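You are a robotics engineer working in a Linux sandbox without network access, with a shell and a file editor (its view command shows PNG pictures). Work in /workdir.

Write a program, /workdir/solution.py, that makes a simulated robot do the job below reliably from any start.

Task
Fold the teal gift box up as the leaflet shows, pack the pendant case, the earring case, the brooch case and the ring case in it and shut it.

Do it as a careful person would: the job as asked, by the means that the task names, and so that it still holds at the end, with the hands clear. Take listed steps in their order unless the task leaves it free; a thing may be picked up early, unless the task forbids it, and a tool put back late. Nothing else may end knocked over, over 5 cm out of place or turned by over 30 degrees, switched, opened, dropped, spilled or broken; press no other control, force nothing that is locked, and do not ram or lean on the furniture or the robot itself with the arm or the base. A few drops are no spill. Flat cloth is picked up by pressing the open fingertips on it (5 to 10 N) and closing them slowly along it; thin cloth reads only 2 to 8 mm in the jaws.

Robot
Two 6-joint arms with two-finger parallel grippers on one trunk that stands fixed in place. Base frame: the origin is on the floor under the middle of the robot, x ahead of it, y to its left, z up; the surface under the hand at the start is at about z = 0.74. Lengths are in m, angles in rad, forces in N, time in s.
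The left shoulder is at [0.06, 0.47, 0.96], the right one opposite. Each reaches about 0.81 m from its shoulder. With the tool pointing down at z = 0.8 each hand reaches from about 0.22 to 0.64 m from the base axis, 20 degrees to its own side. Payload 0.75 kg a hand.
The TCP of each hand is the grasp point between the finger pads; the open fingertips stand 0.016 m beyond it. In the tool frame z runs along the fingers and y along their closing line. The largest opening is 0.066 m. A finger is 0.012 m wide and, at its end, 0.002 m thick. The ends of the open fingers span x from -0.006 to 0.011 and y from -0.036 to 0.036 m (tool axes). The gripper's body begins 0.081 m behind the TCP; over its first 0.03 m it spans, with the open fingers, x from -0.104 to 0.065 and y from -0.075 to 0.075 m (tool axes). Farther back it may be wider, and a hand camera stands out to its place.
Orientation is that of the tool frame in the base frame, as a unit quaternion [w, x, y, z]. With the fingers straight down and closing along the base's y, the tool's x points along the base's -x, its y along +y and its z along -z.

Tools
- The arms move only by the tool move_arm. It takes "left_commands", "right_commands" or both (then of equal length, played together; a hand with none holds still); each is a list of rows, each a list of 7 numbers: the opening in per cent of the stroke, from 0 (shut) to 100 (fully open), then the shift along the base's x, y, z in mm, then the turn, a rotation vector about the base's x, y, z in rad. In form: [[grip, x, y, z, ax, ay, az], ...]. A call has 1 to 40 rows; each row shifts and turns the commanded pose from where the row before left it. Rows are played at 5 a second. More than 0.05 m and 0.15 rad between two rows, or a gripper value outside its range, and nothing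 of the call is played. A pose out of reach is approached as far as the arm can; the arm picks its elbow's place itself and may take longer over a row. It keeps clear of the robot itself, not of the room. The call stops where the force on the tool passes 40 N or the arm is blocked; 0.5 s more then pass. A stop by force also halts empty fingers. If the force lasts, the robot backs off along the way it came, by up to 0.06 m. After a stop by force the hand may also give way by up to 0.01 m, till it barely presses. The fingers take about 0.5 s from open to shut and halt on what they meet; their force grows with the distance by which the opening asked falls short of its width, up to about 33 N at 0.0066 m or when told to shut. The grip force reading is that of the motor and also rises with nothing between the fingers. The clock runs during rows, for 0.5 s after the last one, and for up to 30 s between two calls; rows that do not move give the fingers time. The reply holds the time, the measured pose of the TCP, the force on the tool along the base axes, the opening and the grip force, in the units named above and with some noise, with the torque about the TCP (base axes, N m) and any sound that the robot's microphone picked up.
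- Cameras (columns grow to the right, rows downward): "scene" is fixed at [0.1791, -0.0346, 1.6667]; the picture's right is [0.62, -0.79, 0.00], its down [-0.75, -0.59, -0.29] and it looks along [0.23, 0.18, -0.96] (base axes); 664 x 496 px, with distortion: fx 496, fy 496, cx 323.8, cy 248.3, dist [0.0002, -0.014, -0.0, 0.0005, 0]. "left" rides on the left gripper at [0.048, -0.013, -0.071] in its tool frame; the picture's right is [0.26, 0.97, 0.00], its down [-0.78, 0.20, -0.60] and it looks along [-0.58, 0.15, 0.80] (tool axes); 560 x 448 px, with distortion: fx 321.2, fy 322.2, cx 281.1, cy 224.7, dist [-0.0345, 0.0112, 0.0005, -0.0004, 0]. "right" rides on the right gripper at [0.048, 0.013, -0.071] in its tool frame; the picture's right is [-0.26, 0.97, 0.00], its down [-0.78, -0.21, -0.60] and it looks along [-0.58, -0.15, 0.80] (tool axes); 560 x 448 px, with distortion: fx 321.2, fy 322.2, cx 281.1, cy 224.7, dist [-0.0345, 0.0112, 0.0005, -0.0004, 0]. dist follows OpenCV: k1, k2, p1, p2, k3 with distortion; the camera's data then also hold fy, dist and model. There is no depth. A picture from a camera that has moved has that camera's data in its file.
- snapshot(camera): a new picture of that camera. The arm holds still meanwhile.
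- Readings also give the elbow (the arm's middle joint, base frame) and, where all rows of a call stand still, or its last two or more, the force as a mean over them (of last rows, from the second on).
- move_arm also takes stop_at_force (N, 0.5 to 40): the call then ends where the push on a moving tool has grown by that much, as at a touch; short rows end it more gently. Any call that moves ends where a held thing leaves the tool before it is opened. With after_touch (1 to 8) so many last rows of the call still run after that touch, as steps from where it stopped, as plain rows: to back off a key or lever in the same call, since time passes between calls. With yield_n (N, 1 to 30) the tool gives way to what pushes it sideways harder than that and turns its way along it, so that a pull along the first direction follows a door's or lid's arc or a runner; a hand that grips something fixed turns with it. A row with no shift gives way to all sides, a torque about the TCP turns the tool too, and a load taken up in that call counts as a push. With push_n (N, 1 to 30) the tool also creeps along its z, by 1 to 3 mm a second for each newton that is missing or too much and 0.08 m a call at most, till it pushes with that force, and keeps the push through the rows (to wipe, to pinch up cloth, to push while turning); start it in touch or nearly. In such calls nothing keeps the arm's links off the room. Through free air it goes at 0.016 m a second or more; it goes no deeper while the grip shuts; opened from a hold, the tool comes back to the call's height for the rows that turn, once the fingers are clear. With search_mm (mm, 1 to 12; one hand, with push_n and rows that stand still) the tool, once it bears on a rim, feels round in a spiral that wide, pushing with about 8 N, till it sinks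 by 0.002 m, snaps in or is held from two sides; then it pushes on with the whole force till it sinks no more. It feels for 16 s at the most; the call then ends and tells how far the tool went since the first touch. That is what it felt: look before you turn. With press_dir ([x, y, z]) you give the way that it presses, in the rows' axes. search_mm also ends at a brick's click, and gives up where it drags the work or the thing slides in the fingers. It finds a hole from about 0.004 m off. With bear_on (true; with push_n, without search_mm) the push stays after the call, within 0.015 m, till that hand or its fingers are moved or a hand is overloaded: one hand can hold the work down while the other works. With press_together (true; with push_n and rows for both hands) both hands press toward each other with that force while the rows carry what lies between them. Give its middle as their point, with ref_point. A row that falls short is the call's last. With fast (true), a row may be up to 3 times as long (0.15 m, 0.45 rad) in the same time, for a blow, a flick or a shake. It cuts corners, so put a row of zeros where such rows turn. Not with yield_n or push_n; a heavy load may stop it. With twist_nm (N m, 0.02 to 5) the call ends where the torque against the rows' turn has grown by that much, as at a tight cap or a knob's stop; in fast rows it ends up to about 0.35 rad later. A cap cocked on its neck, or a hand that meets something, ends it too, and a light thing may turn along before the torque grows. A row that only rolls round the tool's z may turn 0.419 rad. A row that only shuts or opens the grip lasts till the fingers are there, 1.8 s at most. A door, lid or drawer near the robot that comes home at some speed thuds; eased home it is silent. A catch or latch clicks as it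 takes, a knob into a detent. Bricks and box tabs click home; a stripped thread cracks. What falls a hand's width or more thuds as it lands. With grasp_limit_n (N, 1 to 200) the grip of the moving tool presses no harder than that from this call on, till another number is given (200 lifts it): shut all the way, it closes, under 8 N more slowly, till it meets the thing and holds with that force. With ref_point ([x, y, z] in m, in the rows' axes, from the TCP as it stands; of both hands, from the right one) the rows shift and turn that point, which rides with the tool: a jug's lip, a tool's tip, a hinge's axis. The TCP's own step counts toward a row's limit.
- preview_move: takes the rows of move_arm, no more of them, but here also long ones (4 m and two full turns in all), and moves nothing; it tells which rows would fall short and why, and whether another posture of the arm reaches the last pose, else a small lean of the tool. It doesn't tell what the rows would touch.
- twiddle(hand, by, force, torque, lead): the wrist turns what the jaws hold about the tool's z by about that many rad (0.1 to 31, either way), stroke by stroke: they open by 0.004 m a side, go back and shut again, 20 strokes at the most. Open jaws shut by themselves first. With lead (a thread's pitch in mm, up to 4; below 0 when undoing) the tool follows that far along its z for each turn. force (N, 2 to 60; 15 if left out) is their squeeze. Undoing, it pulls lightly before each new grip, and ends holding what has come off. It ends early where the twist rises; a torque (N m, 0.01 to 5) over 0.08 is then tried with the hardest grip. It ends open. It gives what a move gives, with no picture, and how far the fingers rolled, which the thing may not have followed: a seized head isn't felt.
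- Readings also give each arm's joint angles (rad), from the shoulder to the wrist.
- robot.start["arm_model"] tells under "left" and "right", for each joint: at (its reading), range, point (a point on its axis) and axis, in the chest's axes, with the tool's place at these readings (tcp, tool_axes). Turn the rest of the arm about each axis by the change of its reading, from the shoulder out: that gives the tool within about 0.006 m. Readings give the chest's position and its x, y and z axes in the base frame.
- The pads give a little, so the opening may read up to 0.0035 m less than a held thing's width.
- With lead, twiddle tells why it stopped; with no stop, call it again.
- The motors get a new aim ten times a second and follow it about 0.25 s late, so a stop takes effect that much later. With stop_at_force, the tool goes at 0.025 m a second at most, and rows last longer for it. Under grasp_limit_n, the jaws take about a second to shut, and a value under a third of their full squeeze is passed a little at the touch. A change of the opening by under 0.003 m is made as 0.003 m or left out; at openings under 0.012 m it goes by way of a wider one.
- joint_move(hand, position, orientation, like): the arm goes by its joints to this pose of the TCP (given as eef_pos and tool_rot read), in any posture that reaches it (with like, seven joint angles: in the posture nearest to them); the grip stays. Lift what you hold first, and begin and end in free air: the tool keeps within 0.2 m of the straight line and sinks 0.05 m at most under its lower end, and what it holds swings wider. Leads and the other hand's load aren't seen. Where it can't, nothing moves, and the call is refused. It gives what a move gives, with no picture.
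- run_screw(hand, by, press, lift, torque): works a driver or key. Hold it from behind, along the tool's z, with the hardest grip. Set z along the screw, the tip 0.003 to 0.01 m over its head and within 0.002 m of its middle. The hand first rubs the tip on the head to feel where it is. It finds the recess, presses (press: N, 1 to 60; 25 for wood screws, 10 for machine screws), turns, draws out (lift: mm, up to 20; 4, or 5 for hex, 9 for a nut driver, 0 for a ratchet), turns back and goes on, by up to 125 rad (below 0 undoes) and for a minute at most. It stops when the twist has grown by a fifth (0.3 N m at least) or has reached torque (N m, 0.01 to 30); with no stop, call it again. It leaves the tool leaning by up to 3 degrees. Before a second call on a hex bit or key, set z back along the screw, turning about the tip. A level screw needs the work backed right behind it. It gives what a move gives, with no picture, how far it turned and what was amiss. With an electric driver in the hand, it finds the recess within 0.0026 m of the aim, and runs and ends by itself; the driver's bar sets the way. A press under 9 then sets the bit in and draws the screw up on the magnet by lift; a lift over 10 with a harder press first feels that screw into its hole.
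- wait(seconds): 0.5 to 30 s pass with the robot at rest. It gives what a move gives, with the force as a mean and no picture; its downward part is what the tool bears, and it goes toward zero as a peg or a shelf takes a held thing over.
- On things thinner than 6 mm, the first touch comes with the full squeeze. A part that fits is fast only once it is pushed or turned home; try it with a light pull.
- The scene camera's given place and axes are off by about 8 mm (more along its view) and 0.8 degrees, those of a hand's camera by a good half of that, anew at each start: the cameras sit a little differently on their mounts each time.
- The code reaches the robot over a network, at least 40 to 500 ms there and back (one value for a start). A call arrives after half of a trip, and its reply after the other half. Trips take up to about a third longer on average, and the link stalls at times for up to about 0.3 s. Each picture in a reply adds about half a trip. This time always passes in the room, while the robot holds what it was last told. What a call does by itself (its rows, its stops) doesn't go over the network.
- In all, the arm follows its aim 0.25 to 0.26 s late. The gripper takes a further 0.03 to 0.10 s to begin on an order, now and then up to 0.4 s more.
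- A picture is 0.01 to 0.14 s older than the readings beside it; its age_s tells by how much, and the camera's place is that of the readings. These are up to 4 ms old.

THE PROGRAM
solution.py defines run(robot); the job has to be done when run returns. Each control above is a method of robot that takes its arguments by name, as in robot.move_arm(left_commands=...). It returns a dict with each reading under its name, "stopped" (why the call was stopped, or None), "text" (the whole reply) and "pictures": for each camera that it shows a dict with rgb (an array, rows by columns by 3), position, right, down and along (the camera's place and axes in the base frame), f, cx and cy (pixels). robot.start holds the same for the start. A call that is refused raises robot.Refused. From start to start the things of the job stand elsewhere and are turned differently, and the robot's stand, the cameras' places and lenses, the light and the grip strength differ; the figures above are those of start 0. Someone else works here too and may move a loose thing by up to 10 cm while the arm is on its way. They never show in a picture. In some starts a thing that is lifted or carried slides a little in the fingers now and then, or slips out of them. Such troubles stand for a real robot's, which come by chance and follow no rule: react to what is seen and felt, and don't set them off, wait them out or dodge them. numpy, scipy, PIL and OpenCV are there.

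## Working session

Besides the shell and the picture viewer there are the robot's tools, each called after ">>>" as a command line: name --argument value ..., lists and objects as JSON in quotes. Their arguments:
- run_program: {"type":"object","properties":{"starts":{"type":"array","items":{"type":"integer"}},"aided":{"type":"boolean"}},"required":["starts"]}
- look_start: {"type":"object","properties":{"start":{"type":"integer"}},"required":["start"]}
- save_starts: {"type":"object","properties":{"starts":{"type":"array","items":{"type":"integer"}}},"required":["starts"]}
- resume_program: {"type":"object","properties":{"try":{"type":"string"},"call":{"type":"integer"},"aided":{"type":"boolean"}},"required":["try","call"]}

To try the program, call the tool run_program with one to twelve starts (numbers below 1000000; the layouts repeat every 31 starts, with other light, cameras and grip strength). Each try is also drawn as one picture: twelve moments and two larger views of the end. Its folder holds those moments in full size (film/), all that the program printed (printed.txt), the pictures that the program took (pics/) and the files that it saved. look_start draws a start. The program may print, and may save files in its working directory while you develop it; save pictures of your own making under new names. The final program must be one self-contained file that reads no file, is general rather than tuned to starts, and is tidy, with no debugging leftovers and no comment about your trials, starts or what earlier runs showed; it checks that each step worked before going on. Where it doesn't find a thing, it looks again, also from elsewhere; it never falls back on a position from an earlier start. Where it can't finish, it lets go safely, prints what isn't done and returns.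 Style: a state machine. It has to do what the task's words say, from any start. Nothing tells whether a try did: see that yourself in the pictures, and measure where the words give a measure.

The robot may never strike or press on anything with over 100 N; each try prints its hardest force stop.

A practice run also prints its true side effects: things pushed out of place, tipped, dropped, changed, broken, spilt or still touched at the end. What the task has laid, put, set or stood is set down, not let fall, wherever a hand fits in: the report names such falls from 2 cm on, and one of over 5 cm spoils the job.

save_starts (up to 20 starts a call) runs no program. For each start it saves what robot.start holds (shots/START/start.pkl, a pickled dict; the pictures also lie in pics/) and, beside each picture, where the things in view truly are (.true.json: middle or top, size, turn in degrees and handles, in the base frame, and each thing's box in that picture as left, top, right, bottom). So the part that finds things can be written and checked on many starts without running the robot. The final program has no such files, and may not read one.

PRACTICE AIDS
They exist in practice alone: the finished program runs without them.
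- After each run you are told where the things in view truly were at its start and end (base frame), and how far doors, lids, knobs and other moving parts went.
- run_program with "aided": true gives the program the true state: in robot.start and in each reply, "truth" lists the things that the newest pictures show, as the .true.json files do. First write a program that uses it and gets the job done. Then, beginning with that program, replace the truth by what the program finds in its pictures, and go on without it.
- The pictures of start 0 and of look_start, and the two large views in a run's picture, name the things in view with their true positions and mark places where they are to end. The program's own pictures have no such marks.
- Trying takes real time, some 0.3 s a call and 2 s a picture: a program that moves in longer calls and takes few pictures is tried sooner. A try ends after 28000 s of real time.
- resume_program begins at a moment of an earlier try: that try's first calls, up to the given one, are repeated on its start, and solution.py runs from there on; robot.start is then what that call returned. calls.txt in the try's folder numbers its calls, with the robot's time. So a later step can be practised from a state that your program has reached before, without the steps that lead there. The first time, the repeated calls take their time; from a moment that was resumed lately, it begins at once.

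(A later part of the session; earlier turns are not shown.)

```bash
cd /workdir; cat src/a_geom.py src/b_vision.py | head -c 29000
```

```text
import re
from collections import Counter, defaultdict, namedtuple
from contextlib import suppress
from functools import partial
from itertools import combinations, product

import cv2
import numpy as np
from scipy.ndimage import binary_dilation, map_coordinates
from scipy.spatial import ConvexHull, cKDTree
from scipy.spatial.distance import cdist
from scipy.spatial.transform import Rotation

MM = 0.001
DEG = np.pi / 180
TABLE_Z = 0.74
EX, EY, EZ = np.eye(3)
DOWN = np.diag([-1.0, 1.0, -1.0])          # fingers straight down, closing along y


# ---------------------------------------------------------------- rigid frames

def unit(v):
    v = np.asarray(v, float)
    return v / np.linalg.norm(v, axis=-1, keepdims=True)


def radial(angle):
    return np.array([np.cos(angle), np.sin(angle), 0.0])


def turn(rotvec):
    return cv2.Rodrigues(np.asarray(rotvec, float))[0]


def rotvec_of(rot):
    return Rotation.from_matrix(rot).as_rotvec()


def frame(rot=None, pos=(0, 0, 0)):
    out = np.eye(4)
    if rot is not None:
        out[:3, :3] = rot
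    out[:3, 3] = pos
    return out


def inverse(pose):
    return frame(pose[:3, :3].T, -pose[:3, :3].T @ pose[:3, 3])


def carry(pose, points):
    return np.asarray(points, float) @ pose[:3, :3].T + pose[:3, 3]


def placed(place):
    """The frame of a thing on the table at (x, y, yaw), or of each of many."""
    place = np.asarray(place, float)
    out = np.zeros(place.shape[:-1] + (4, 4)) + frame(pos=(0, 0, TABLE_Z))
    out[..., :2, 3] = place[..., :2]
    out[..., 0, 0] = out[..., 1, 1] = np.cos(place[..., 2])
    out[..., 1, 0], out[..., 0, 1] = np.sin(place[..., 2]), -np.sin(place[..., 2])
    return out


def place_of(pose):
    return np.array([*pose[:2, 3], np.arctan2(pose[1, 0], pose[0, 0])])


def spread_over(frames, points):
    """Points of one frame, for each of many places of that frame."""
    return points @ np.swapaxes(frames[:, :3, :3], 1, 2) + frames[:, None, :3, 3]


def swing(point, rotvec):
    """The motion that turns about an axis through a point."""
    rot = turn(rotvec)
    return frame(rot, point - rot @ point)


def shifted(pose, shift):
    return frame(pose[:3, :3], pose[:3, 3] + shift)


def between(a, b, share):
    rot = turn(share * rotvec_of(b[:3, :3] @ a[:3, :3].T)) @ a[:3, :3]
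    return frame(rot, a[:3, 3] + share * (b[:3, 3] - a[:3, 3]))


def gap(a, b):
    """Distance and angle from one pose to another."""
    return np.linalg.norm(b[:3, 3] - a[:3, 3]), np.linalg.norm(rotvec_of(b[:3, :3] @ a[:3, :3].T))


def wrap(angle):
    return (angle + np.pi) % (2 * np.pi) - np.pi


# ---------------------------------------------------------------- the arms

class Chain:
    """Kinematics of one arm, with the small errors that set it apart from its readings.

    The errors are: six joint offsets, a shift of the shoulder, two link lengths and two sags.
    """

    ERRORS = np.array([0.03] * 6 + [0.003] * 3 + [0.001] * 2 + [0.0005] * 2)
    UPPER = np.array([0.05955, 0.0, 0.3])
    FORE, HAND, REACH = 0.3, 0.1998, 0.597
    EASY = np.array([-3.054, -1.815, 0.4, -3.054, 0.15, -3.054])
    HIGH = np.array([3.054, 1.221, 3.106, 3.054, 2.199, 3.054])

    def __init__(self, side):
        self.sign = -1 if side == "left" else 1
        self.shoulder = np.array([0.06, -0.47 * self.sign, 0.96])

    def links(self, q, errors=None):
        """The tool's pose, the joints' axes and a point on each of them."""
        shoulder, upper, fore, s = self.shoulder, self.UPPER, self.FORE, self.sign
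        if errors is not None:
            q = q + errors[:6]
            q[1:3] += errors[11:13] * self.weight_torques(q)
            shoulder, upper, fore = shoulder + errors[6:9], upper + errors[9] * EZ, fore + errors[10]
        waist = turn(s * q[0] * EZ)
        elbow = shoulder + waist @ turn(q[1] * EY) @ upper
        arm = waist @ turn((q[1] + q[2]) * EY)
        wrist = elbow + fore * arm[:, 2]
        rolled = arm @ turn(s * q[3] * EZ)
        tool = rolled @ turn(q[4] * EY) @ turn(s * q[5] * EZ)
        axes = np.array([s * EZ, waist[:, 1], waist[:, 1], s * arm[:, 2], rolled[:, 1], s * tool[:, 2]])
        points = np.array([shoulder, shoulder, elbow, wrist, wrist, wrist])
        return frame(tool, wrist + self.HAND * tool[:, 2]), axes, points

    def pose(self, q, errors=None):
        return self.links(q, errors)[0]

    def weight_torques(self, q):
        """Roughly what the arm's own weight puts on shoulder and elbow, in N m."""
        upper = 0.05955 * np.cos(q[1]) + 0.3 * np.sin(q[1])
        slope = q[1] + q[2]
        hand = np.sin(slope) * np.cos(q[4]) + np.cos(slope) * np.sin(q[4]) * np.cos(q[3])
        elbow = 3.6 * np.sin(slope) + 0.58 * hand
        return np.array([21.2 * upper + elbow, elbow])

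    def joints(self, pose, errors=None):
        """The joint readings at which the tool has this pose (or each of many); NaN where it is out of reach."""
        q, aim = self._solve(pose), pose
        for _ in range(3 if errors is not None else 0):
            if np.isfinite(q).all():
                aim = aim @ inverse(self.pose(q, errors)) @ pose
                q = self._solve(aim)
        return q

    def _solve(self, pose):
        x, y, z = np.moveaxis(pose[..., :3, 3] - self.HAND * pose[..., :3, 2] - self.shoulder, -1, 0)
        upper, crank = np.linalg.norm(self.UPPER), np.arctan2(self.UPPER[0], self.UPPER[2])
        cos_bend = (x * x + y * y + z * z - upper ** 2 - self.FORE ** 2) / (2 * upper * self.FORE)
        bend, heading = np.arccos(np.where(abs(cos_bend) <= 1, cos_bend, np.nan)), np.arctan2(y, x)
        lean = np.arctan2(np.hypot(x, y), z) - np.arctan2(self.FORE * np.sin(bend), upper + self.FORE * cos_bend)
        cos, sin = (f(np.stack([heading, lean + bend]))[..., None] for f in (np.cos, np.sin))
        out = cos[0] * pose[..., 0, :3] + sin[0] * pose[..., 1, :3]
        across = cos[0] * pose[..., 1, :3] - sin[0] * pose[..., 0, :3]
        under, along = cos[1] * out - sin[1] * pose[..., 2, :3], sin[1] * out + cos[1] * pose[..., 2, :3]
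        s = self.sign
        return np.stack([s * heading, lean - crank, bend + crank, s * np.arctan2(across[..., 2], under[..., 2]),
                         np.arccos(np.clip(along[..., 2], -1, 1)), s * np.arctan2(along[..., 1], -along[..., 0])], -1)

    def room(self, q):
        """How far a posture (or each of many) is from the joint limits, a stretched elbow and a straight wrist."""
        return np.nan_to_num(np.minimum(q - self.EASY, self.HIGH - q).min(axis=-1), nan=-1.0)

    def allows(self, path, margin=0.03):
        """Whether the arm can pass through these postures, if only just."""
        return np.all((path > self.EASY - (0, 0, 0.13, 0, 0.13, 0) + margin) & (path < self.HIGH - margin))


STROKE = 0.066
TIP = np.array([4.0, 0.0, 16.0]) * MM      # the middle of the shut fingertips in the tool frame


def finger_hull(side, opening):
    """Corners of one finger in the tool frame; side is +1 or -1 along the closing line."""
    rings = [(16, -1, 9, 0, 2), (-36, -22, 21, 5, 23), (-58, -29, 32, 7, 26), (-75, -22, 24, 7, 26)]
    return np.array([(x * MM, side * (opening / 2 + y * MM), z * MM)
                     for z, x0, x1, y0, y1 in rings for x in (x0, x1) for y in (y0, y1)])


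def block(x0, x1, y0, y1, z0, z1):
    return np.array([(x, y, z) for x in (x0, x1) for y in (y0, y1) for z in (z0, z1)]) * MM


PALM = [block(-35, 32, -76, 76, -110, -74), block(-32, 32, -30, 30, -200, -110),
        block(-106, -30, -24, 24, -135, -80), block(30, 66, -26, 26, -100, -62)]
PLATFORM = block(-100, 182, -600, 600, 700, 824)


# ---------------------------------------------------------------- the box
# Box frame: origin under the middle of the floor, x to the right side, y to the lid, z up.

CARD = 3.0 * MM


class Panel:
    """A flat piece of the blank: its hinge and its convex parts, as they lie before folding.

    A part is a list of corners in mm, anticlockwise. A third entry marks an edge that is not a cut.
    """

    def __init__(self, parent, pivot, axis, *parts, holes=()):
        self.parent = parent
        self.pivot = np.array([pivot[0] * MM, pivot[1] * MM, CARD / 2])
        self.axis = np.array([axis[0], axis[1], 0.0])
        self.parts, self.holes = parts, holes


def mirrored(part):
    marks = [corner[2:] for corner in part]
    return [(-part[i][0], part[i][1], *marks[i - 1]) for i in reversed(range(len(part)))]


def blank_panels():
    slot = [(29, -62.2), (65.6, -62.2), (65.6, -57.5), (29, -57.5)]
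    tab = [(32, -155.8), (63, -155.8), (64.5, -152.9, 1), (30.5, -152.9)]
    panels = {
        "floor": Panel(None, (0, 0), (0, 0), [(-86.4, -66.6, 1), (86.4, -66.6, 1), (86.4, 66.6, 1), (-86.4, 66.6, 1)],
                       holes=(slot, mirrored(slot))),
        "front": Panel("floor", (0, -66.6), (-1, 0),
                       [(-86.8, -106.7, 1), (86.8, -106.7), (86.8, -66.6, 1), (-86.8, -66.6)]),
        "top": Panel("front", (0, -106.7), (-1, 0),
                     [(-85, -113.5, 1), (85, -113.5), (85, -106.7, 1), (-85, -106.7)]),
        "inner": Panel("top", (0, -113.5), (-1, 0),
                       [(-80.6, -152.9), (80.6, -152.9), (83.7, -113.5, 1), (-83.7, -113.5)], tab, mirrored(tab)),
        "back": Panel("floor", (0, 66.6), (1, 0), [(-86.6, 66.6, 1), (86.6, 66.6), (86.6, 106.8, 1), (-86.6, 106.8)]),
        "lid": Panel("back", (0, 106.8), (1, 0),
                     [(-81.8, 106.8, 1), (81.8, 106.8, 1), (81.8, 230.1, 1), (-81.8, 230.1, 1)]),
        "flap": Panel("lid", (0, 230.1), (1, 0), [(-77.3, 230.1, 1), (77.3, 230.1), (65.9, 261.6), (-65.9, 261.6)]),
    }
    side = [(86.4, -66), (126.5, -66), (126.5, 63.2), (86.4, 63.2, 1)]
    front_ear = [(89.5, -116.6), (114.4, -116.6), (124.5, -96.6), (124.5, -63.2, 1), (89.5, -63.2)]
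    back_ear = [(89.5, 63.2, 1), (124.5, 63.2), (124.5, 89.8), (114.6, 109.5), (89.5, 109.5)]
    wing = [(81.8, 111), (88, 112.3), (95, 116.5), (102, 124.5), (108.3, 135), (114, 147), (114, 210.6),
            (81.8, 223.2, 1)]
    for name, s, copy in (("right", 1, list), ("left", -1, mirrored)):
        panels[name + " side"] = Panel("floor", (s * 86.4, 0), (0, -s), copy(side))
        panels[name + " front ear"] = Panel(name + " side", (0, -63.2), (-1, 0), copy(front_ear))
        panels[name + " back ear"] = Panel(name + " side", (0, 63.2), (1, 0), copy(back_ear))
        panels[name + " wing"] = Panel("lid", (s * 81.8, 179), (0, -s), copy(wing))
    return panels


PANELS = blank_panels()
CREASES = [name for name in PANELS if name != "floor"]
LATCHED = {"front": 89.3, "top": 84, "inner": 96, "left side": 88.8, "right side": 88.8, "left front ear": 89.5,
           "right front ear": 89.5}        # the angles that the tabs hold, in degrees


def panel_frames(floor, angles):
    """For each panel, the motion from the flat blank to where it is now."""
    frames = {"floor": floor}
    for name in CREASES:
        panel = PANELS[name]
        frames[name] = frames[panel.parent] @ swing(panel.pivot, panel.axis * angles.get(name, 0.0))
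    return frames


def hinged_on(name):
    """The creases between the floor and this panel."""
    return [] if name == "floor" else hinged_on(PANELS[name].parent) + [name]


def borne_by(creases):
    """The panels that move with any of these creases."""
    return [name for name in CREASES if set(creases) & set(hinged_on(name))]


def with_top(angles):
    """These angles and that of the wall top, which is too narrow to see and goes with the inner wall's."""
    if "inner" not in angles:
        return angles
    return {**angles, "top": np.interp(angles["inner"] / DEG, (0, 30, 65, 98), (0, 15, 20, 81)) * DEG}


class Solid:
    """A convex slab of the blank as half-spaces, with points along its edges."""

    def __init__(self, panel, part, hole=False):
        self.panel = panel
        self.corners = np.array([corner[:2] for corner in part]) * MM
        ahead = np.roll(self.corners, -1, axis=0) - self.corners
        out = unit(np.c_[ahead[:, 1], -ahead[:, 0], np.zeros(len(part))])
        self.normals = np.r_[[EZ, -EZ], out]
        self.offsets = np.r_[CARD + hole * 1e-4, 0.0, (out[:, :2] * self.corners).sum(axis=1)]
        self.teal = np.array([not hole] * 2 + [len(corner) > 2 for corner in part])
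        self.vertices = np.array([(*corner, z) for z in (0, CARD) for corner in self.corners])
        points, tangents = [], []
        for start, step in zip(self.corners, ahead):
            length = np.linalg.norm(step)
            count = int((length - 3 * MM) / (4 * MM))
            for share in 0.5 + (np.arange(count) - (count - 1) / 2) * 4 * MM / length:
                for z in (CARD,) if hole else (0.0, CARD):
                    points.append((*(start + share * step), z))
                    tangents.append((*(step / length), 0.0))
        self.points, self.tangents = np.reshape(points, (-1, 3)), np.reshape(tangents, (-1, 3))
        spans = zip(self.corners.min(axis=0), self.corners.max(axis=0))
        grid = np.array([(*spot, 0) for spot in product(*(np.arange(low, high, 9 * MM)[1:] for low, high in spans))])
        grid = grid.reshape(-1, 3)
        within = grid[(grid @ self.normals.T <= self.offsets).all(axis=1)]
        self.cloud = np.r_[within, self.points[::4], self.vertices[:len(part)]] + CARD / 2 * EZ


SOLIDS = ([Solid(name, part) for name, panel in PANELS.items() for part in panel.parts]
          + [Solid("floor", part, hole=True) for part in PANELS["floor"].holes])
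OUTLINE_ENDS = np.cumsum([len(solid.corners) for solid in SOLIDS])[:-1]


def cast(frames, origin, rays, solids=SOLIDS):
    """For each ray: the depth of the first hit on the blank, and whether that spot is teal."""
    depth, teal = np.full(len(rays), np.inf), np.zeros(len(rays), bool)
    for solid in solids:
        pose = frames[solid.panel]
        normals = solid.normals @ pose[:3, :3].T
        slope = rays @ normals.T
        reach = (solid.offsets + normals @ (pose[:3, 3] - origin)) / np.where(abs(slope) < 1e-9, 1e-9, slope)
        entry = np.where(slope <= -1e-9, reach, -np.inf)
        first = entry.max(axis=1)
        hit = (first < np.where(slope > -1e-9, reach, np.inf).min(axis=1)) & (first > 0) & (first < depth)
        depth[hit], teal[hit] = first[hit], solid.teal[entry[hit].argmax(axis=1)]
    return depth, teal


# ---------------------------------------------------------------- the cases
# A case's frame: origin under its middle, x along its length.

CASES = {"pendant case": np.array([27, 20]) * MM, "earring case": np.array([23, 18]) * MM,
         "brooch case": np.array([25, 18]) * MM, "ring case": np.array([18, 18]) * MM}       # half sizes
CASE_FOOT, CASE_TOP = 3.5 * MM, 20.5 * MM  # over the table, on the tray as on the floor of the box
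INSIDE = np.array([75, 54]) * MM           # half the space that the shut lid's wings and flap leave free
INSIDE_MIDDLE = np.array([0, 1.6]) * MM


def case_points(name, pose):
    """Points all over the top and the foot of a case that has this frame."""
    shares = np.linspace(-1, 1, 9)
    return carry(pose, [(*(CASES[name] * (x, y)), z) for x, y, z in product(shares, shares, (CASE_FOOT, CASE_TOP))])


def lies_inside(name, pose):
    """Whether a case with this frame in the box frame is within the box's free space."""
    return (abs(case_points(name, pose)[:, :2] - INSIDE_MIDDLE) < INSIDE).all()


# ---------------------------------------------------------------- pictures

class Picture:
    """A picture with the lens distortion taken out, and the arm's joints when it was taken."""

    def __init__(self, camera, data, joints, openings):
        self.camera, self.joints, self.openings = camera, joints, openings
        self.focal = np.array([data["f"], data.get("fy", data["f"])])
        self.centre = np.array([data["cx"], data["cy"]])
        axes = Rotation.from_matrix(np.array([data["right"], data["down"], data["along"]], float).T)
        self.given = frame(axes.as_matrix(), data["position"])
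        lens = np.array([[self.focal[0], 0, self.centre[0]], [0, self.focal[1], self.centre[1]], [0, 0, 1]])
        self.height, self.width = data["rgb"].shape[:2]
        maps = cv2.initUndistortRectifyMap(lens, np.array(data.get("dist", np.zeros(5)), float), None, lens,
                                           (self.width, self.height), cv2.CV_32FC1)
        rgb = cv2.remap(np.asarray(data["rgb"], np.float32), *maps, cv2.INTER_LINEAR, borderMode=cv2.BORDER_REPLICATE)
        self.rgb = cv2.GaussianBlur(rgb, (0, 0), 0.7)
        red, green, blue = np.moveaxis(self.rgb, 2, 0)
        self.teal = green - 1.1 * red - np.maximum(0, blue - 1.15 * green)
        self.is_teal = (green > 1.45 * red + 4) & (green > 0.78 * blue) & (blue > 0.6 * green)
        share = self.teal / (green + 8)
        self.level, usual = np.median(np.c_[self.teal[self.is_teal], share[self.is_teal]].tolist() or [(30, 0.6)], axis=0)
        self.evidence = np.where(self.is_teal, np.clip(4 * share / usual - 2.4, -1, 1), -1)

    def pixels(self, pose, points):
        """Where points fall in the picture from this camera pose, and their depths."""
        local = carry(inverse(pose), points)
        return local[:, :2] / np.maximum(local[:, 2:], 1e-3) * self.focal + self.centre, local[:, 2]

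    def rays(self, pose, pixels):
        """Directions through pixels, scaled to a depth of one."""
        return np.c_[(pixels - self.centre) / self.focal, np.ones(len(pixels))] @ pose[:3, :3].T

    def inside(self, pixels, margin=3):
        return ((pixels > margin) & (pixels < (self.width - 1 - margin, self.height - 1 - margin))).all(axis=1)

    def at(self, image, pixels):
        index = np.clip(np.round(pixels), 0, (self.width - 1, self.height - 1)).astype(int)
        return image[index[..., 1], index[..., 0]]

    def slopes(self, pose, points, across):
        """How far each point's pixel moves along `across` per metre that the point moves."""
        local = carry(inverse(pose), points)
        weighed = across * self.focal / local[:, 2:]
        return np.c_[weighed, -(weighed * local[:, :2]).sum(axis=1) / local[:, 2]] @ pose[:3, :3].T

    def falling_edges(self, image, pixels, across, reach, least):
        """Where the image falls most steeply along `across`, near each pixel, and if it does at all."""
        steps = np.arange(-np.ceil(reach.max()) - 1.5, np.ceil(reach.max()) + 1.6, 0.5)
        spots = pixels[:, None] + steps[None, :, None] * across[:, None]
        profile = map_coordinates(image, [spots[..., 1], spots[..., 0]], order=1, mode="nearest")
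        fall, steps = profile[:, :-4] - profile[:, 4:], steps[2:-2]
        peak = (fall[:, 1:-1] >= fall[:, :-2]) & (fall[:, 1:-1] > fall[:, 2:])
        off = abs(steps[1:-1]) / reach[:, None]
        merit = np.where(peak & (off <= 1), np.sqrt(np.maximum(fall[:, 1:-1], 0)) * (1 - 0.6 * off), 0)
        best, row = merit.argmax(axis=1) + 1, np.arange(len(pixels))
        before, top, after = fall[row, best - 1], fall[row, best], fall[row, best + 1]
        offset = steps[best] + 0.25 * np.clip((before - after) / np.minimum(before - 2 * top + after, -1e-3), -1, 1)
        return offset, (merit.max(axis=1) > 0) & (top > least)


# ---------------------------------------------------------------- what is believed of the world

class Belief:
    """A joint estimate of the arms' and cameras' errors and of the box's place and creases."""

    MOUNT = np.array([0.003, 0.003, 0.007] + [0.006] * 3)
    SCENE = np.array([0.01] * 3 + [0.015] * 3)
    COARSE = 6                                 # pixels to one cell of a silhouette
    JITTER = np.array([0.0002] * 3 + [0.001] * 3)
    # Lines on a fingertip's outline: a point, a direction, a length and the way into the finger.
    TIP_LINES = [((1.0, -0.05, 16.0), (1, 0.006, 0), 6, (0, 0.7, -0.7)),
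                 ((-1.48, 0.0, 14.0), (-0.346, 0.092, -1), 14, (0.7, 0.7, 0)),
                 ((9.26, 2.24, 14.0), (0.21, 0.41, -1), 14, (-0.7, -0.7, 0))]

    def __init__(self):
        self.chains = {side: Chain(side) for side in ("left", "right")}
        blocks = [("left", Chain.ERRORS), ("right", Chain.ERRORS), ("left camera", self.MOUNT),
                  ("right camera", self.MOUNT), ("scene camera", self.SCENE), ("jitter", self.JITTER),
                  ("place", [0.02, 0.02, 0.1]), ("lift", [1e-4, 3e-4, 3e-4]), ("creases", [1e-3] * len(CREASES))]
        ends = np.cumsum([len(spread) for _, spread in blocks])
        self.part = {name: np.arange(end - len(spread), end) for (name, spread), end in zip(blocks, ends)}
        self.part.update({name: self.part["creases"][i:i + 1] for i, name in enumerate(CREASES)})
        self.mean = np.zeros(ends[-1])
        self.cov = np.diag(np.concatenate([spread for _, spread in blocks]) ** 2)
        self.packed = {}                       # the frames of the cases in the box, in the box frame
        self.locked = ()                       # the creases that can no longer move
        self.loaded = None                     # the hand that carries a case

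    def __getitem__(self, name):
        return self.mean[self.part[name]]

    def angle(self, name):
        return float(self[name][0])

    def spread(self, name):
        return np.sqrt(np.diag(self.cov)[self.part[name]])

    def state(self):
        return self.mean.copy(), self.cov.copy()

    def restore(self, state):
        self.mean, self.cov = state[0].copy(), state[1].copy()

    def guess(self, name, value, spread):
        """Forget what was known of one part."""
        index = self.part[name]
        self.cov[index, :] = self.cov[:, index] = 0
        self.mean[index], self.cov[index, index] = value, np.square(spread)

    def loosen(self, name, spread):
        self.cov[self.part[name], self.part[name]] += np.square(spread)

    def disturb(self, shift, bend=0.0):
        """Allow for the box having slid, and for its standing panels having been bent."""
        self.loosen("place", [shift, shift, shift / 0.2])
        self.loosen("creases", bend * np.clip(abs(self["creases"]) / (20 * DEG), 0.2, 1) * ~np.isin(CREASES, self.locked))

    def lock_front(self):
        for name, angle in LATCHED.items():
            self.guess(name, angle * DEG, 0.5 * DEG)
        self.locked = list(LATCHED)

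    def box(self):
        (x, y, yaw), (z, pitch, roll) = self["place"], self["lift"]
        return frame(turn([pitch, roll, 0]) @ turn(yaw * EZ), (x, y, TABLE_Z + z))

    def angles(self):
        return dict(zip(CREASES, self["creases"]))

    def frames(self):
        return panel_frames(self.box(), self.angles())

    def tool(self, side, q):
        return self.chains[side].pose(q, self[side])

    def camera(self, picture):
        pose, side = picture.given, picture.camera
        error, jitter = self[side + " camera"], self["jitter"]
        if side != "scene":
            q = picture.joints[side]
            pose = self.tool(side, q) @ inverse(self.chains[side].pose(q)) @ pose
        return pose @ frame(turn(error[3:] + jitter[3:]), error[:3] + jitter[:3])

    def _twists(self, pose_of, names):
        """How a pose moves with each of these parts: rows of (shift at the origin, turn)."""
        twists, base = np.zeros((len(self.mean), 6)), inverse(pose_of())
        for i in np.concatenate([self.part[name] for name in names]):
            self.mean[i] += 1e-6
            step = (pose_of() @ base - np.eye(4)) / 1e-6
            self.mean[i] -= 1e-6
            twists[i] = (*step[:3, 3], step[2, 1], step[0, 2], step[1, 0])
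        return twists

    def hidden(self, picture, pose, margin, cases=True):
        """The pixels that the hands, the arms, the platform and the packed cases may cover."""
        mask, hulls = np.zeros((picture.height, picture.width), np.uint8), [PLATFORM]
        hulls += [points[ConvexHull(points).vertices]
                  for name, at in self.packed.items() if cases for points in [case_points(name, self.box() @ at)]]
        for side, q in picture.joints.items():
            tool, _, points = self.chains[side].links(q, self[side])
            hulls += [carry(tool, finger_hull(s, picture.openings[side])) for s in (1, -1)]
            hulls += [carry(tool, block(-30, 38, -30, 30, -10, 30))] * (side == self.loaded)
            if side != picture.camera:
                cube = block(-35, 35, -35, 35, -35, 35)
                hulls += [carry(tool, part) for part in PALM]
                hulls += [np.r_[points[i] + cube, points[i + 1] + cube] for i in (1, 2)]
        for hull in hulls:
            dense = hull[:, None, None] + np.linspace(0, 1, 9)[:, None] * (hull - hull[:, None])[:, :, None]
            pixels, depth = picture.pixels(pose, dense.reshape(-1, 3))
            pixels = pixels[(depth > 0.012) & (abs(pixels) < 9000).all(axis=1)]
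            if len(pixels) > 2:
                cv2.fillConvexPoly(mask, cv2.convexHull(pixels.astype(np.int32)), 1)
        return cv2.dilate(mask, np.ones((2 * margin + 1,) * 2, np.uint8)) > 0

    def box_edges(self, picture, hidden, panels=PANELS):
        """These panels' borders of teal that should show in a picture, and how they move with the estimate."""
        pose, frames = self.camera(picture), self.frames()
        points = np.concatenate([carry(frames[s.panel], s.points) for s in SOLIDS])
        tangents = np.concatenate([s.tangents @ frames[s.panel][:3, :3].T for s in SOLIDS])
        owners = np.concatenate([[s.panel] * len(s.points) for s in SOLIDS])
        pixels, depth = picture.pixels(pose, points)
        keep = np.flatnonzero((depth > 0.02) & picture.inside(pixels) & ~picture.at(hidden, pixels)
                              & np.isin(owners, list(panels)))
        points, owners, pixels, depth = points[keep], owners[keep], pixels[keep], depth[keep]
        along = picture.pixels(pose, points + MM * tangents[keep])[0] - pixels + 1e-9
        across = unit(along[:, ::-1] * (1, -1))
        (near, behind), (far, ahead) = (cast(frames, pose[:3, 3], picture.rays(pose, pixels + s * across))
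                                        for s in (-0.3, 0.3))
        nearest = np.minimum(near, far)
        keep = (behind != ahead) & (abs(nearest - depth) < 2.5 * MM)
        across[ahead] *= -1
        points, owners, pixels, across = points[keep], owners[keep], pixels[keep], across[keep]
        slopes = picture.slopes(pose, points, across)
        screws = np.c_[slopes, np.cross(points, slopes)]
        moving = ["jitter", picture.camera + " camera"] + [picture.camera] * (picture.camera != "scene")
        twists = self._twists(self.box, ["place", "lift"]) - self._twists(lambda: self.camera(picture), moving)
        jacobian = screws @ twists.T
        for name in CREASES:
            hinge = frames[name]
            axis, pivot = hinge[:3, :3] @ PANELS[name].axis, carry(hinge, PANELS[name].pivot)
            borne = np.isin(owners, borne_by([name]))
            jacobian[:, self.part[name][0]] = borne * (screws @ np.r_[np.cross(pivot, axis), axis])
        return pixels, across, jacobian

    def tip_edges(self, picture):
        """The outline of the camera's own fingertips, in the form that box_edges gives."""
        side, pose = picture.camera, self.camera(picture)
        tool = self.tool(side, picture.joints[side])
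        rows = []
        for s in (1, -1):
            flip, root = np.array([1, s, 1]), s * picture.openings[side] / 2 * EY
            for start, way, length, inward in self.TIP_LINES:
                for step in np.linspace(0, length, 8):
                    point = root + (start + step * unit(way)) * flip * MM
                    rows.append([point, point + unit(way) * flip * MM, point + np.array(inward) * flip * MM])
        points = carry(tool, rows)
        pixels, ahead, within = (picture.pixels(pose, points[:, i])[0] for i in range(3))
        across = unit((ahead - pixels)[:, ::-1] * (1, -1))
        across *= np.sign(((within - pixels) * across).sum(axis=1))[:, None]
        slopes = picture.slopes(pose, points[:, 0], across)
        twists = self._twists(lambda: self.camera(picture), [side + " camera"])
        return pixels, across, -np.c_[slopes, np.cross(points[:, 0], slopes)] @ twists.T

    def _fit(self, picture, image, edges, least, noise, nudge=0.0):
        """Pull the estimate onto the picture's edges. Returns the miss of each edge point, in pixels."""
        prior, known = self.mean.copy(), np.linalg.inv(self.cov)
        doubt, information, self.mean = self.cov, known, prior + nudge
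        for i in range(8):
            pixels, across, jacobian = edges()
            if len(pixels) < 8:
                self.mean = prior
                return np.full(len(pixels), np.inf)
            sway = np.sqrt(np.einsum("ij,jk,ik->i", jacobian, self.cov, jacobian)) * 0.6 ** i
            sway = np.maximum(sway, np.sqrt(np.einsum("ij,jk,ik->i", jacobian, doubt, jacobian)))
            reach = np.clip(2.5 * sway + 2, 2.5, 35)
            offset, found = picture.falling_edg
```

```bash
cd /workdir; cat src/a_geom.py src/b_vision.py | tail -c +29001
```

```text
es(image, pixels, across, reach, least)
            step = np.zeros(len(prior))
            for softness in (0.6, 0.4, 0.25, 0.2):
                miss = (offset - jacobian @ step) / np.maximum(softness * reach, 0.6)
                weight = found / (1 + miss ** 2) ** 1.5 / (noise * np.maximum(1, reach / 6)) ** 2
                information = known + jacobian.T @ (jacobian * weight[:, None])
                step = np.linalg.solve(information, jacobian.T @ (weight * offset) + known @ (prior - self.mean))
            self.mean = self.mean + step
            doubt = np.linalg.inv(information)
        self.cov = (doubt + doubt.T) / 2
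        return np.where(found, abs(offset - jacobian @ step), np.inf)

    def fit_tips(self, picture):
        """Learn from the fingertips how the hand's camera sits. Returns whether they showed."""
        self.guess("jitter", 0, self.JITTER)
        light = picture.rgb.max(axis=2)
        finger = np.percentile(light[picture.height // 2:], 20)
        light = 40 * np.log(np.minimum(light, 2.5 * finger + 25) + 10)
        before, nudge = self.state(), np.zeros(len(self.mean))
        for across, along in product((0, -5, 5), (0, 7, -7, 14, -14)):
            nudge[self.part[picture.camera + " camera"][:3]] = across * MM, 0, along * MM
            if np.mean(self._fit(picture, light, lambda: self.tip_edges(picture), 4, 1.0, nudge) < 1.2) > 0.82:
                return True
            self.restore(before)
        return False

    def agreement(self, picture, panels):
        """How many edge points of these panels show in a picture where they are expected, and of how many."""
        pose = self.camera(picture)
        pixels, across, _ = self.box_edges(picture, self.hidden(picture, pose, 7), panels)
        if not len(pixels):
            return 0, 0
        allowed = 1 + 0.5 * MM * picture.focal[0] / gap(pose, self.box())[0]
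        offset, found = picture.falling_edges(picture.teal, pixels, across, np.full(len(pixels), allowed + 1),
                                              0.12 * picture.level)
        return (found & (abs(offset) < allowed)).sum(), len(pixels)

    def fit_box(self, picture, without=()):
        """Learn from the box's edges, those of some panels left out; a picture that disagrees teaches nothing."""
        before, panels = self.state(), [name for name in PANELS if name not in without]
        self.guess("jitter", 0, self.JITTER)
        hidden = self.hidden(picture, self.camera(picture), 7)
        self._fit(picture, picture.teal, lambda: self.box_edges(picture, hidden, panels), 0.12 * picture.level, 0.9)
        pose, frames = self.camera(picture), self.frames()
        pixels = np.argwhere(~hidden[::8, ::8])[:, ::-1] * 8.0
        depth, teal = cast(frames, pose[:3, 3], picture.rays(pose, pixels))
        teal &= depth < cast(frames, pose[:3, 3], picture.rays(pose, pixels), [s for s in SOLIDS if s.panel in without])[0]
        good, count = self.agreement(picture, panels)
        covered = picture.at(picture.is_teal, pixels[teal]).sum() / max(teal.sum(), 1)
        self.quality = good, count, covered
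        if good >= max(20, 0.6 * count) and covered > 0.77:
            return True
        self.restore(before)
        return False

    def scan(self, picture, creases):
        """The angles of some creases that best explain a picture.

        Each comes with its leads over any angle far from it and over the believed one, as shares of the panel's size
        in the picture.
        """
        pose, box, angles = self.camera(picture), self.box(), self.angles()
        moving = [s for s in SOLIDS if s.panel in borne_by(with_top(dict.fromkeys(creases, 0.0)))]
        fine, coarse = np.arange(0, 97 if "back" in creases else 136, 3) * DEG, np.arange(0, 91, 18) * DEG
        grid = list(product(*[coarse] * len(creases)))

        def frames(state):
            return panel_frames(box, {**angles, **with_top(dict(zip(creases, state)))})

        swept = [carry(frames(state)[s.panel], s.vertices) for state in grid + [fine[-1:]] for s in moving]
        pixels = np.clip(picture.pixels(pose, np.concatenate(swept))[0], -4000, 4000)
        region = cv2.fillConvexPoly(np.zeros(picture.teal.shape, np.uint8), cv2.convexHull(pixels.astype(np.int32)), 1)
        pixels = np.argwhere((cv2.dilate(region, np.ones((9, 9), np.uint8)) > 0) & ~self.hidden(picture, pose, 7))[:, ::-1]
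        stride = max(1.0, len(pixels) / 8000)
        pixels = pixels[np.random.default_rng(0).permutation(len(pixels))[:8000]]
        rays, evidence = picture.rays(pose, pixels), stride * picture.at(picture.evidence, pixels)
        behind, teal_behind = cast(self.frames(), pose[:3, 3], rays, [s for s in SOLIDS if s not in moving])

        def score(state):
            depth, teal = cast(frames(state), pose[:3, 3], rays, moving)
            return evidence @ np.where(depth < behind, teal, teal_behind)

        state, leads = list(max([[angles[name] for name in creases]] + grid, key=score)), {}
        for i in list(range(len(creases))) * min(len(creases), 2):
            scores = np.array([score(state[:i] + [angle] + state[i + 1:]) for angle in fine])
            state[i] = fine[scores.argmax()]
            solid = next(s for s in moving if s.panel == creases[i])
            depth = picture.pixels(pose, carry(frames(state)[solid.panel], solid.vertices))[1].mean()
            size = ConvexHull(solid.corners).volume * picture.focal.prod() / depth ** 2
            rivals = abs(fine - state[i]) > 13 * DEG, abs(fine - np.clip(angles[creases[i]], 0, fine[-1])) < 7 * DEG
            leads[creases[i]] = [(scores.max() - scores[rival].max()) / size for rival in rivals]
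        return {name: (angle, *leads[name]) for name, angle in zip(creases, state)}

    def outline_score(self, looks, place, angles):
        """How well the blank's silhouette covers the teal of some pictures and nothing else."""
        frames = panel_frames(placed(place), angles)
        corners = np.concatenate([carry(frames[s.panel], s.vertices[len(s.corners):]) for s in SOLIDS])
        score = 0.0
        for picture, pose, evidence in looks:
            pixels = np.clip(picture.pixels(pose, corners)[0], -4000, 4000) * (16 / self.COARSE) - 7
            mask = np.zeros(evidence.shape, np.uint8)
            for polygon in np.split(pixels.astype(np.int32), OUTLINE_ENDS):
                cv2.fillConvexPoly(mask, polygon, 1, shift=4)
            score += cv2.mean(evidence, mask)[0] * cv2.countNonZero(mask)
        return score

    def search(self, pictures, reach, creases=()):
        """Find a box that is too far from the estimate for its edges to be told apart."""
        looks = []
        for picture in pictures:
            pose = self.camera(picture)
            evidence = np.where(picture.is_teal, 1.0, -1.0) * ~self.hidden(picture, pose, 4)
            looks.append((picture, pose, cv2.resize(evidence, None, fx=1 / self.COARSE, fy=1 / self.COARSE,
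                                                    interpolation=cv2.INTER_AREA)))

        def score(state):
            return self.outline_score(looks, state[:3], {**self.angles(), **dict(zip(creases, state[3:]))})

        now = np.r_[self["place"], [self.angle(name) for name in creases]]
        steps = np.r_[0.025, 0.025, 15 * DEG, [20 * DEG] * len(creases)]
        counts = np.round(np.array([reach[0], reach[0], reach[1]]) / steps[:3]).astype(int)
        grid = [now + steps * np.r_[cell, np.zeros(len(creases))] for cell in product(*(range(-n, n + 1) for n in counts))]
        ends = []
        for state in sorted(grid, key=score)[-3:]:
            best = score(state)
            for size in (1, 0.5, 0.25, 0.12):
                for _ in range(8):
                    value, trial = max(((score(state + move), tuple(state + move))
                                        for move in np.r_[np.diag(steps), -np.diag(steps)] * size))
                    if value <= best:
                        break
                    best, state = value, np.array(trial)
            ends.append((best, tuple(state)))
        state = max(ends)[1]
        self.guess("place", state[:3], [0.006, 0.006, 0.04])
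        for name, angle in zip(creases, state[3:]):
            self.guess(name, angle, 6 * DEG)


def find_blank(belief, pictures):
    """The flat blank's place (x, y, yaw) from the teal in some pictures."""
    cell = 5 * MM
    xs, ys = np.meshgrid(np.arange(-0.1, 0.95, cell), np.arange(-0.5, 0.8, cell))
    ground = np.c_[xs.ravel(), ys.ravel(), np.full(xs.size, TABLE_Z + CARD)]
    votes, looks = np.zeros(xs.size), np.zeros(xs.size)
    for picture in pictures:
        pose = belief.camera(picture)
        pixels, depth = picture.pixels(pose, ground)
        teal = picture.at(picture.is_teal, pixels)
        dark = picture.at(picture.rgb.max(axis=2), pixels) < 0.45 * np.percentile(picture.rgb.max(axis=2), 75)
        seen = (depth > 0.05) & picture.inside(pixels) & (teal | ~dark)
        seen &= ~picture.at(belief.hidden(picture, pose, 4), pixels)
        votes += seen * np.where(teal, 1.0, -1.0)
        looks += seen
    evidence = (votes / np.maximum(looks, 1)).reshape(xs.shape).astype(np.float32)
    half, best = 58, (-np.inf, None)
    for yaw in np.arange(0, 360, 3) * DEG:
        shape = np.zeros((2 * half + 1,) * 2, np.uint8)
        for solid in SOLIDS:
            corners = solid.corners @ turn(yaw * EZ)[:2, :2].T / cell + half
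            cv2.fillConvexPoly(shape, np.round(corners * 16).astype(np.int32), 1, shift=4)
        template = 2.0 * shape - cv2.dilate(shape, np.ones((5, 5), np.uint8))
        match = cv2.matchTemplate(evidence, template.astype(np.float32), cv2.TM_CCORR) / abs(template).sum()
        row, column = np.unravel_index(match.argmax(), match.shape)
        if match[row, column] > best[0]:
            best = match[row, column], np.array([xs[0, column + half], ys[row + half, 0], wrap(yaw)])
    return best[1]


def case_colour(picture, name):
    """Where a picture has a case's colour, and a measure in which the case stands out from all around by one or more."""
    red, green, blue = np.moveaxis(np.log(picture.rgb + 4), 2, 0)
    light, warm, cool = green - np.percentile(green, 70), red - green, blue - green
    grey = (abs(warm) < 0.3) & (abs(cool + 0.08) < 0.25)
    return {"pendant case": (grey & (light < -0.45), (np.minimum(warm, 0) - green) / 0.6),
            "earring case": ((warm > 0.17) & (warm < 0.6) & (cool > -0.05), (warm + cool) / 0.4),
            "brooch case": (grey & (light > -0.2), np.minimum(red, blue) / 0.2),
            "ring case": ((warm > 0.6) & (cool > -0.4), warm / 0.7)}[name]


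def find_case(belief, picture, name, near, reach):
    """The place (x, y, yaw) of a case within reach of a point, and how well its outline shows there (0 to 1)."""
    pose, half = belief.camera(picture), CASES[name]
    hidden = belief.hidden(picture, pose, 4, cases=False)
    coloured, measure = case_colour(picture, name)
    coloured &= ~hidden
    normals = np.repeat([EX, -EX, EY, -EY], 6, axis=0)
    outline = (normals + np.tile(np.linspace(-0.8, 0.8, 6), 4)[:, None] * np.cross(EZ, normals)) * (*half, 0)

    def pixels(points):
        spots, depth = picture.pixels(pose, points.reshape(-1, 3))
        return spots.reshape(*points.shape[:-1], 2), (picture.inside(spots) & (depth > 0.03)).reshape(points.shape[:-1])

    def scores(places, band):
        frames = placed(places)
        inner, outer = (spread_over(frames, outline + s * band * normals + CASE_TOP * EZ) for s in (-1, 1))
        facing = ((outer - inner) * (pose[:3, 3] - outer)).sum(axis=2) > 0
        outer[facing, 2] -= CASE_TOP - CASE_FOOT
        (inner, shown), (outer, _) = pixels(inner), pixels(outer)
        contrast = np.clip(picture.at(measure, inner) - picture.at(measure, outer), -0.3, 1)
        clear = shown & picture.at(coloured, inner) & ~picture.at(hidden, outer) & ~(
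            picture.at(coloured, outer) & (contrast < 0.3))
        return (contrast * clear).mean(axis=1)

    steps = np.arange(-reach, reach, 3 * MM)
    spots = np.array(list(product(steps + near[0], steps + near[1], [TABLE_Z + CASE_TOP])))
    ring, shown = pixels(spots[:, None] + np.array([radial(angle) for angle in np.arange(8) * np.pi / 4]) * 13 * MM)
    spots = spots[(shown & picture.at(coloured, ring)).sum(axis=1) >= 5]
    if not len(spots):
        return None, 0.0
    trials = [np.c_[spots[:, :2], np.full(len(spots), yaw)] for yaw in np.arange(0, 180, 12) * DEG]
    score, place = max((values.max(), tuple(places[values.argmax()]))
                       for places in trials for values in [scores(places, 3.5 * MM)])
    places = place + np.array(list(product(range(-4, 5), repeat=3))) * (MM, MM, 2.5 * DEG)
    values = scores(places, 1.5 * MM) + scores(places, 3 * MM)
    return np.average(places, axis=0, weights=np.exp(20 * (values - values.max()))), score
```

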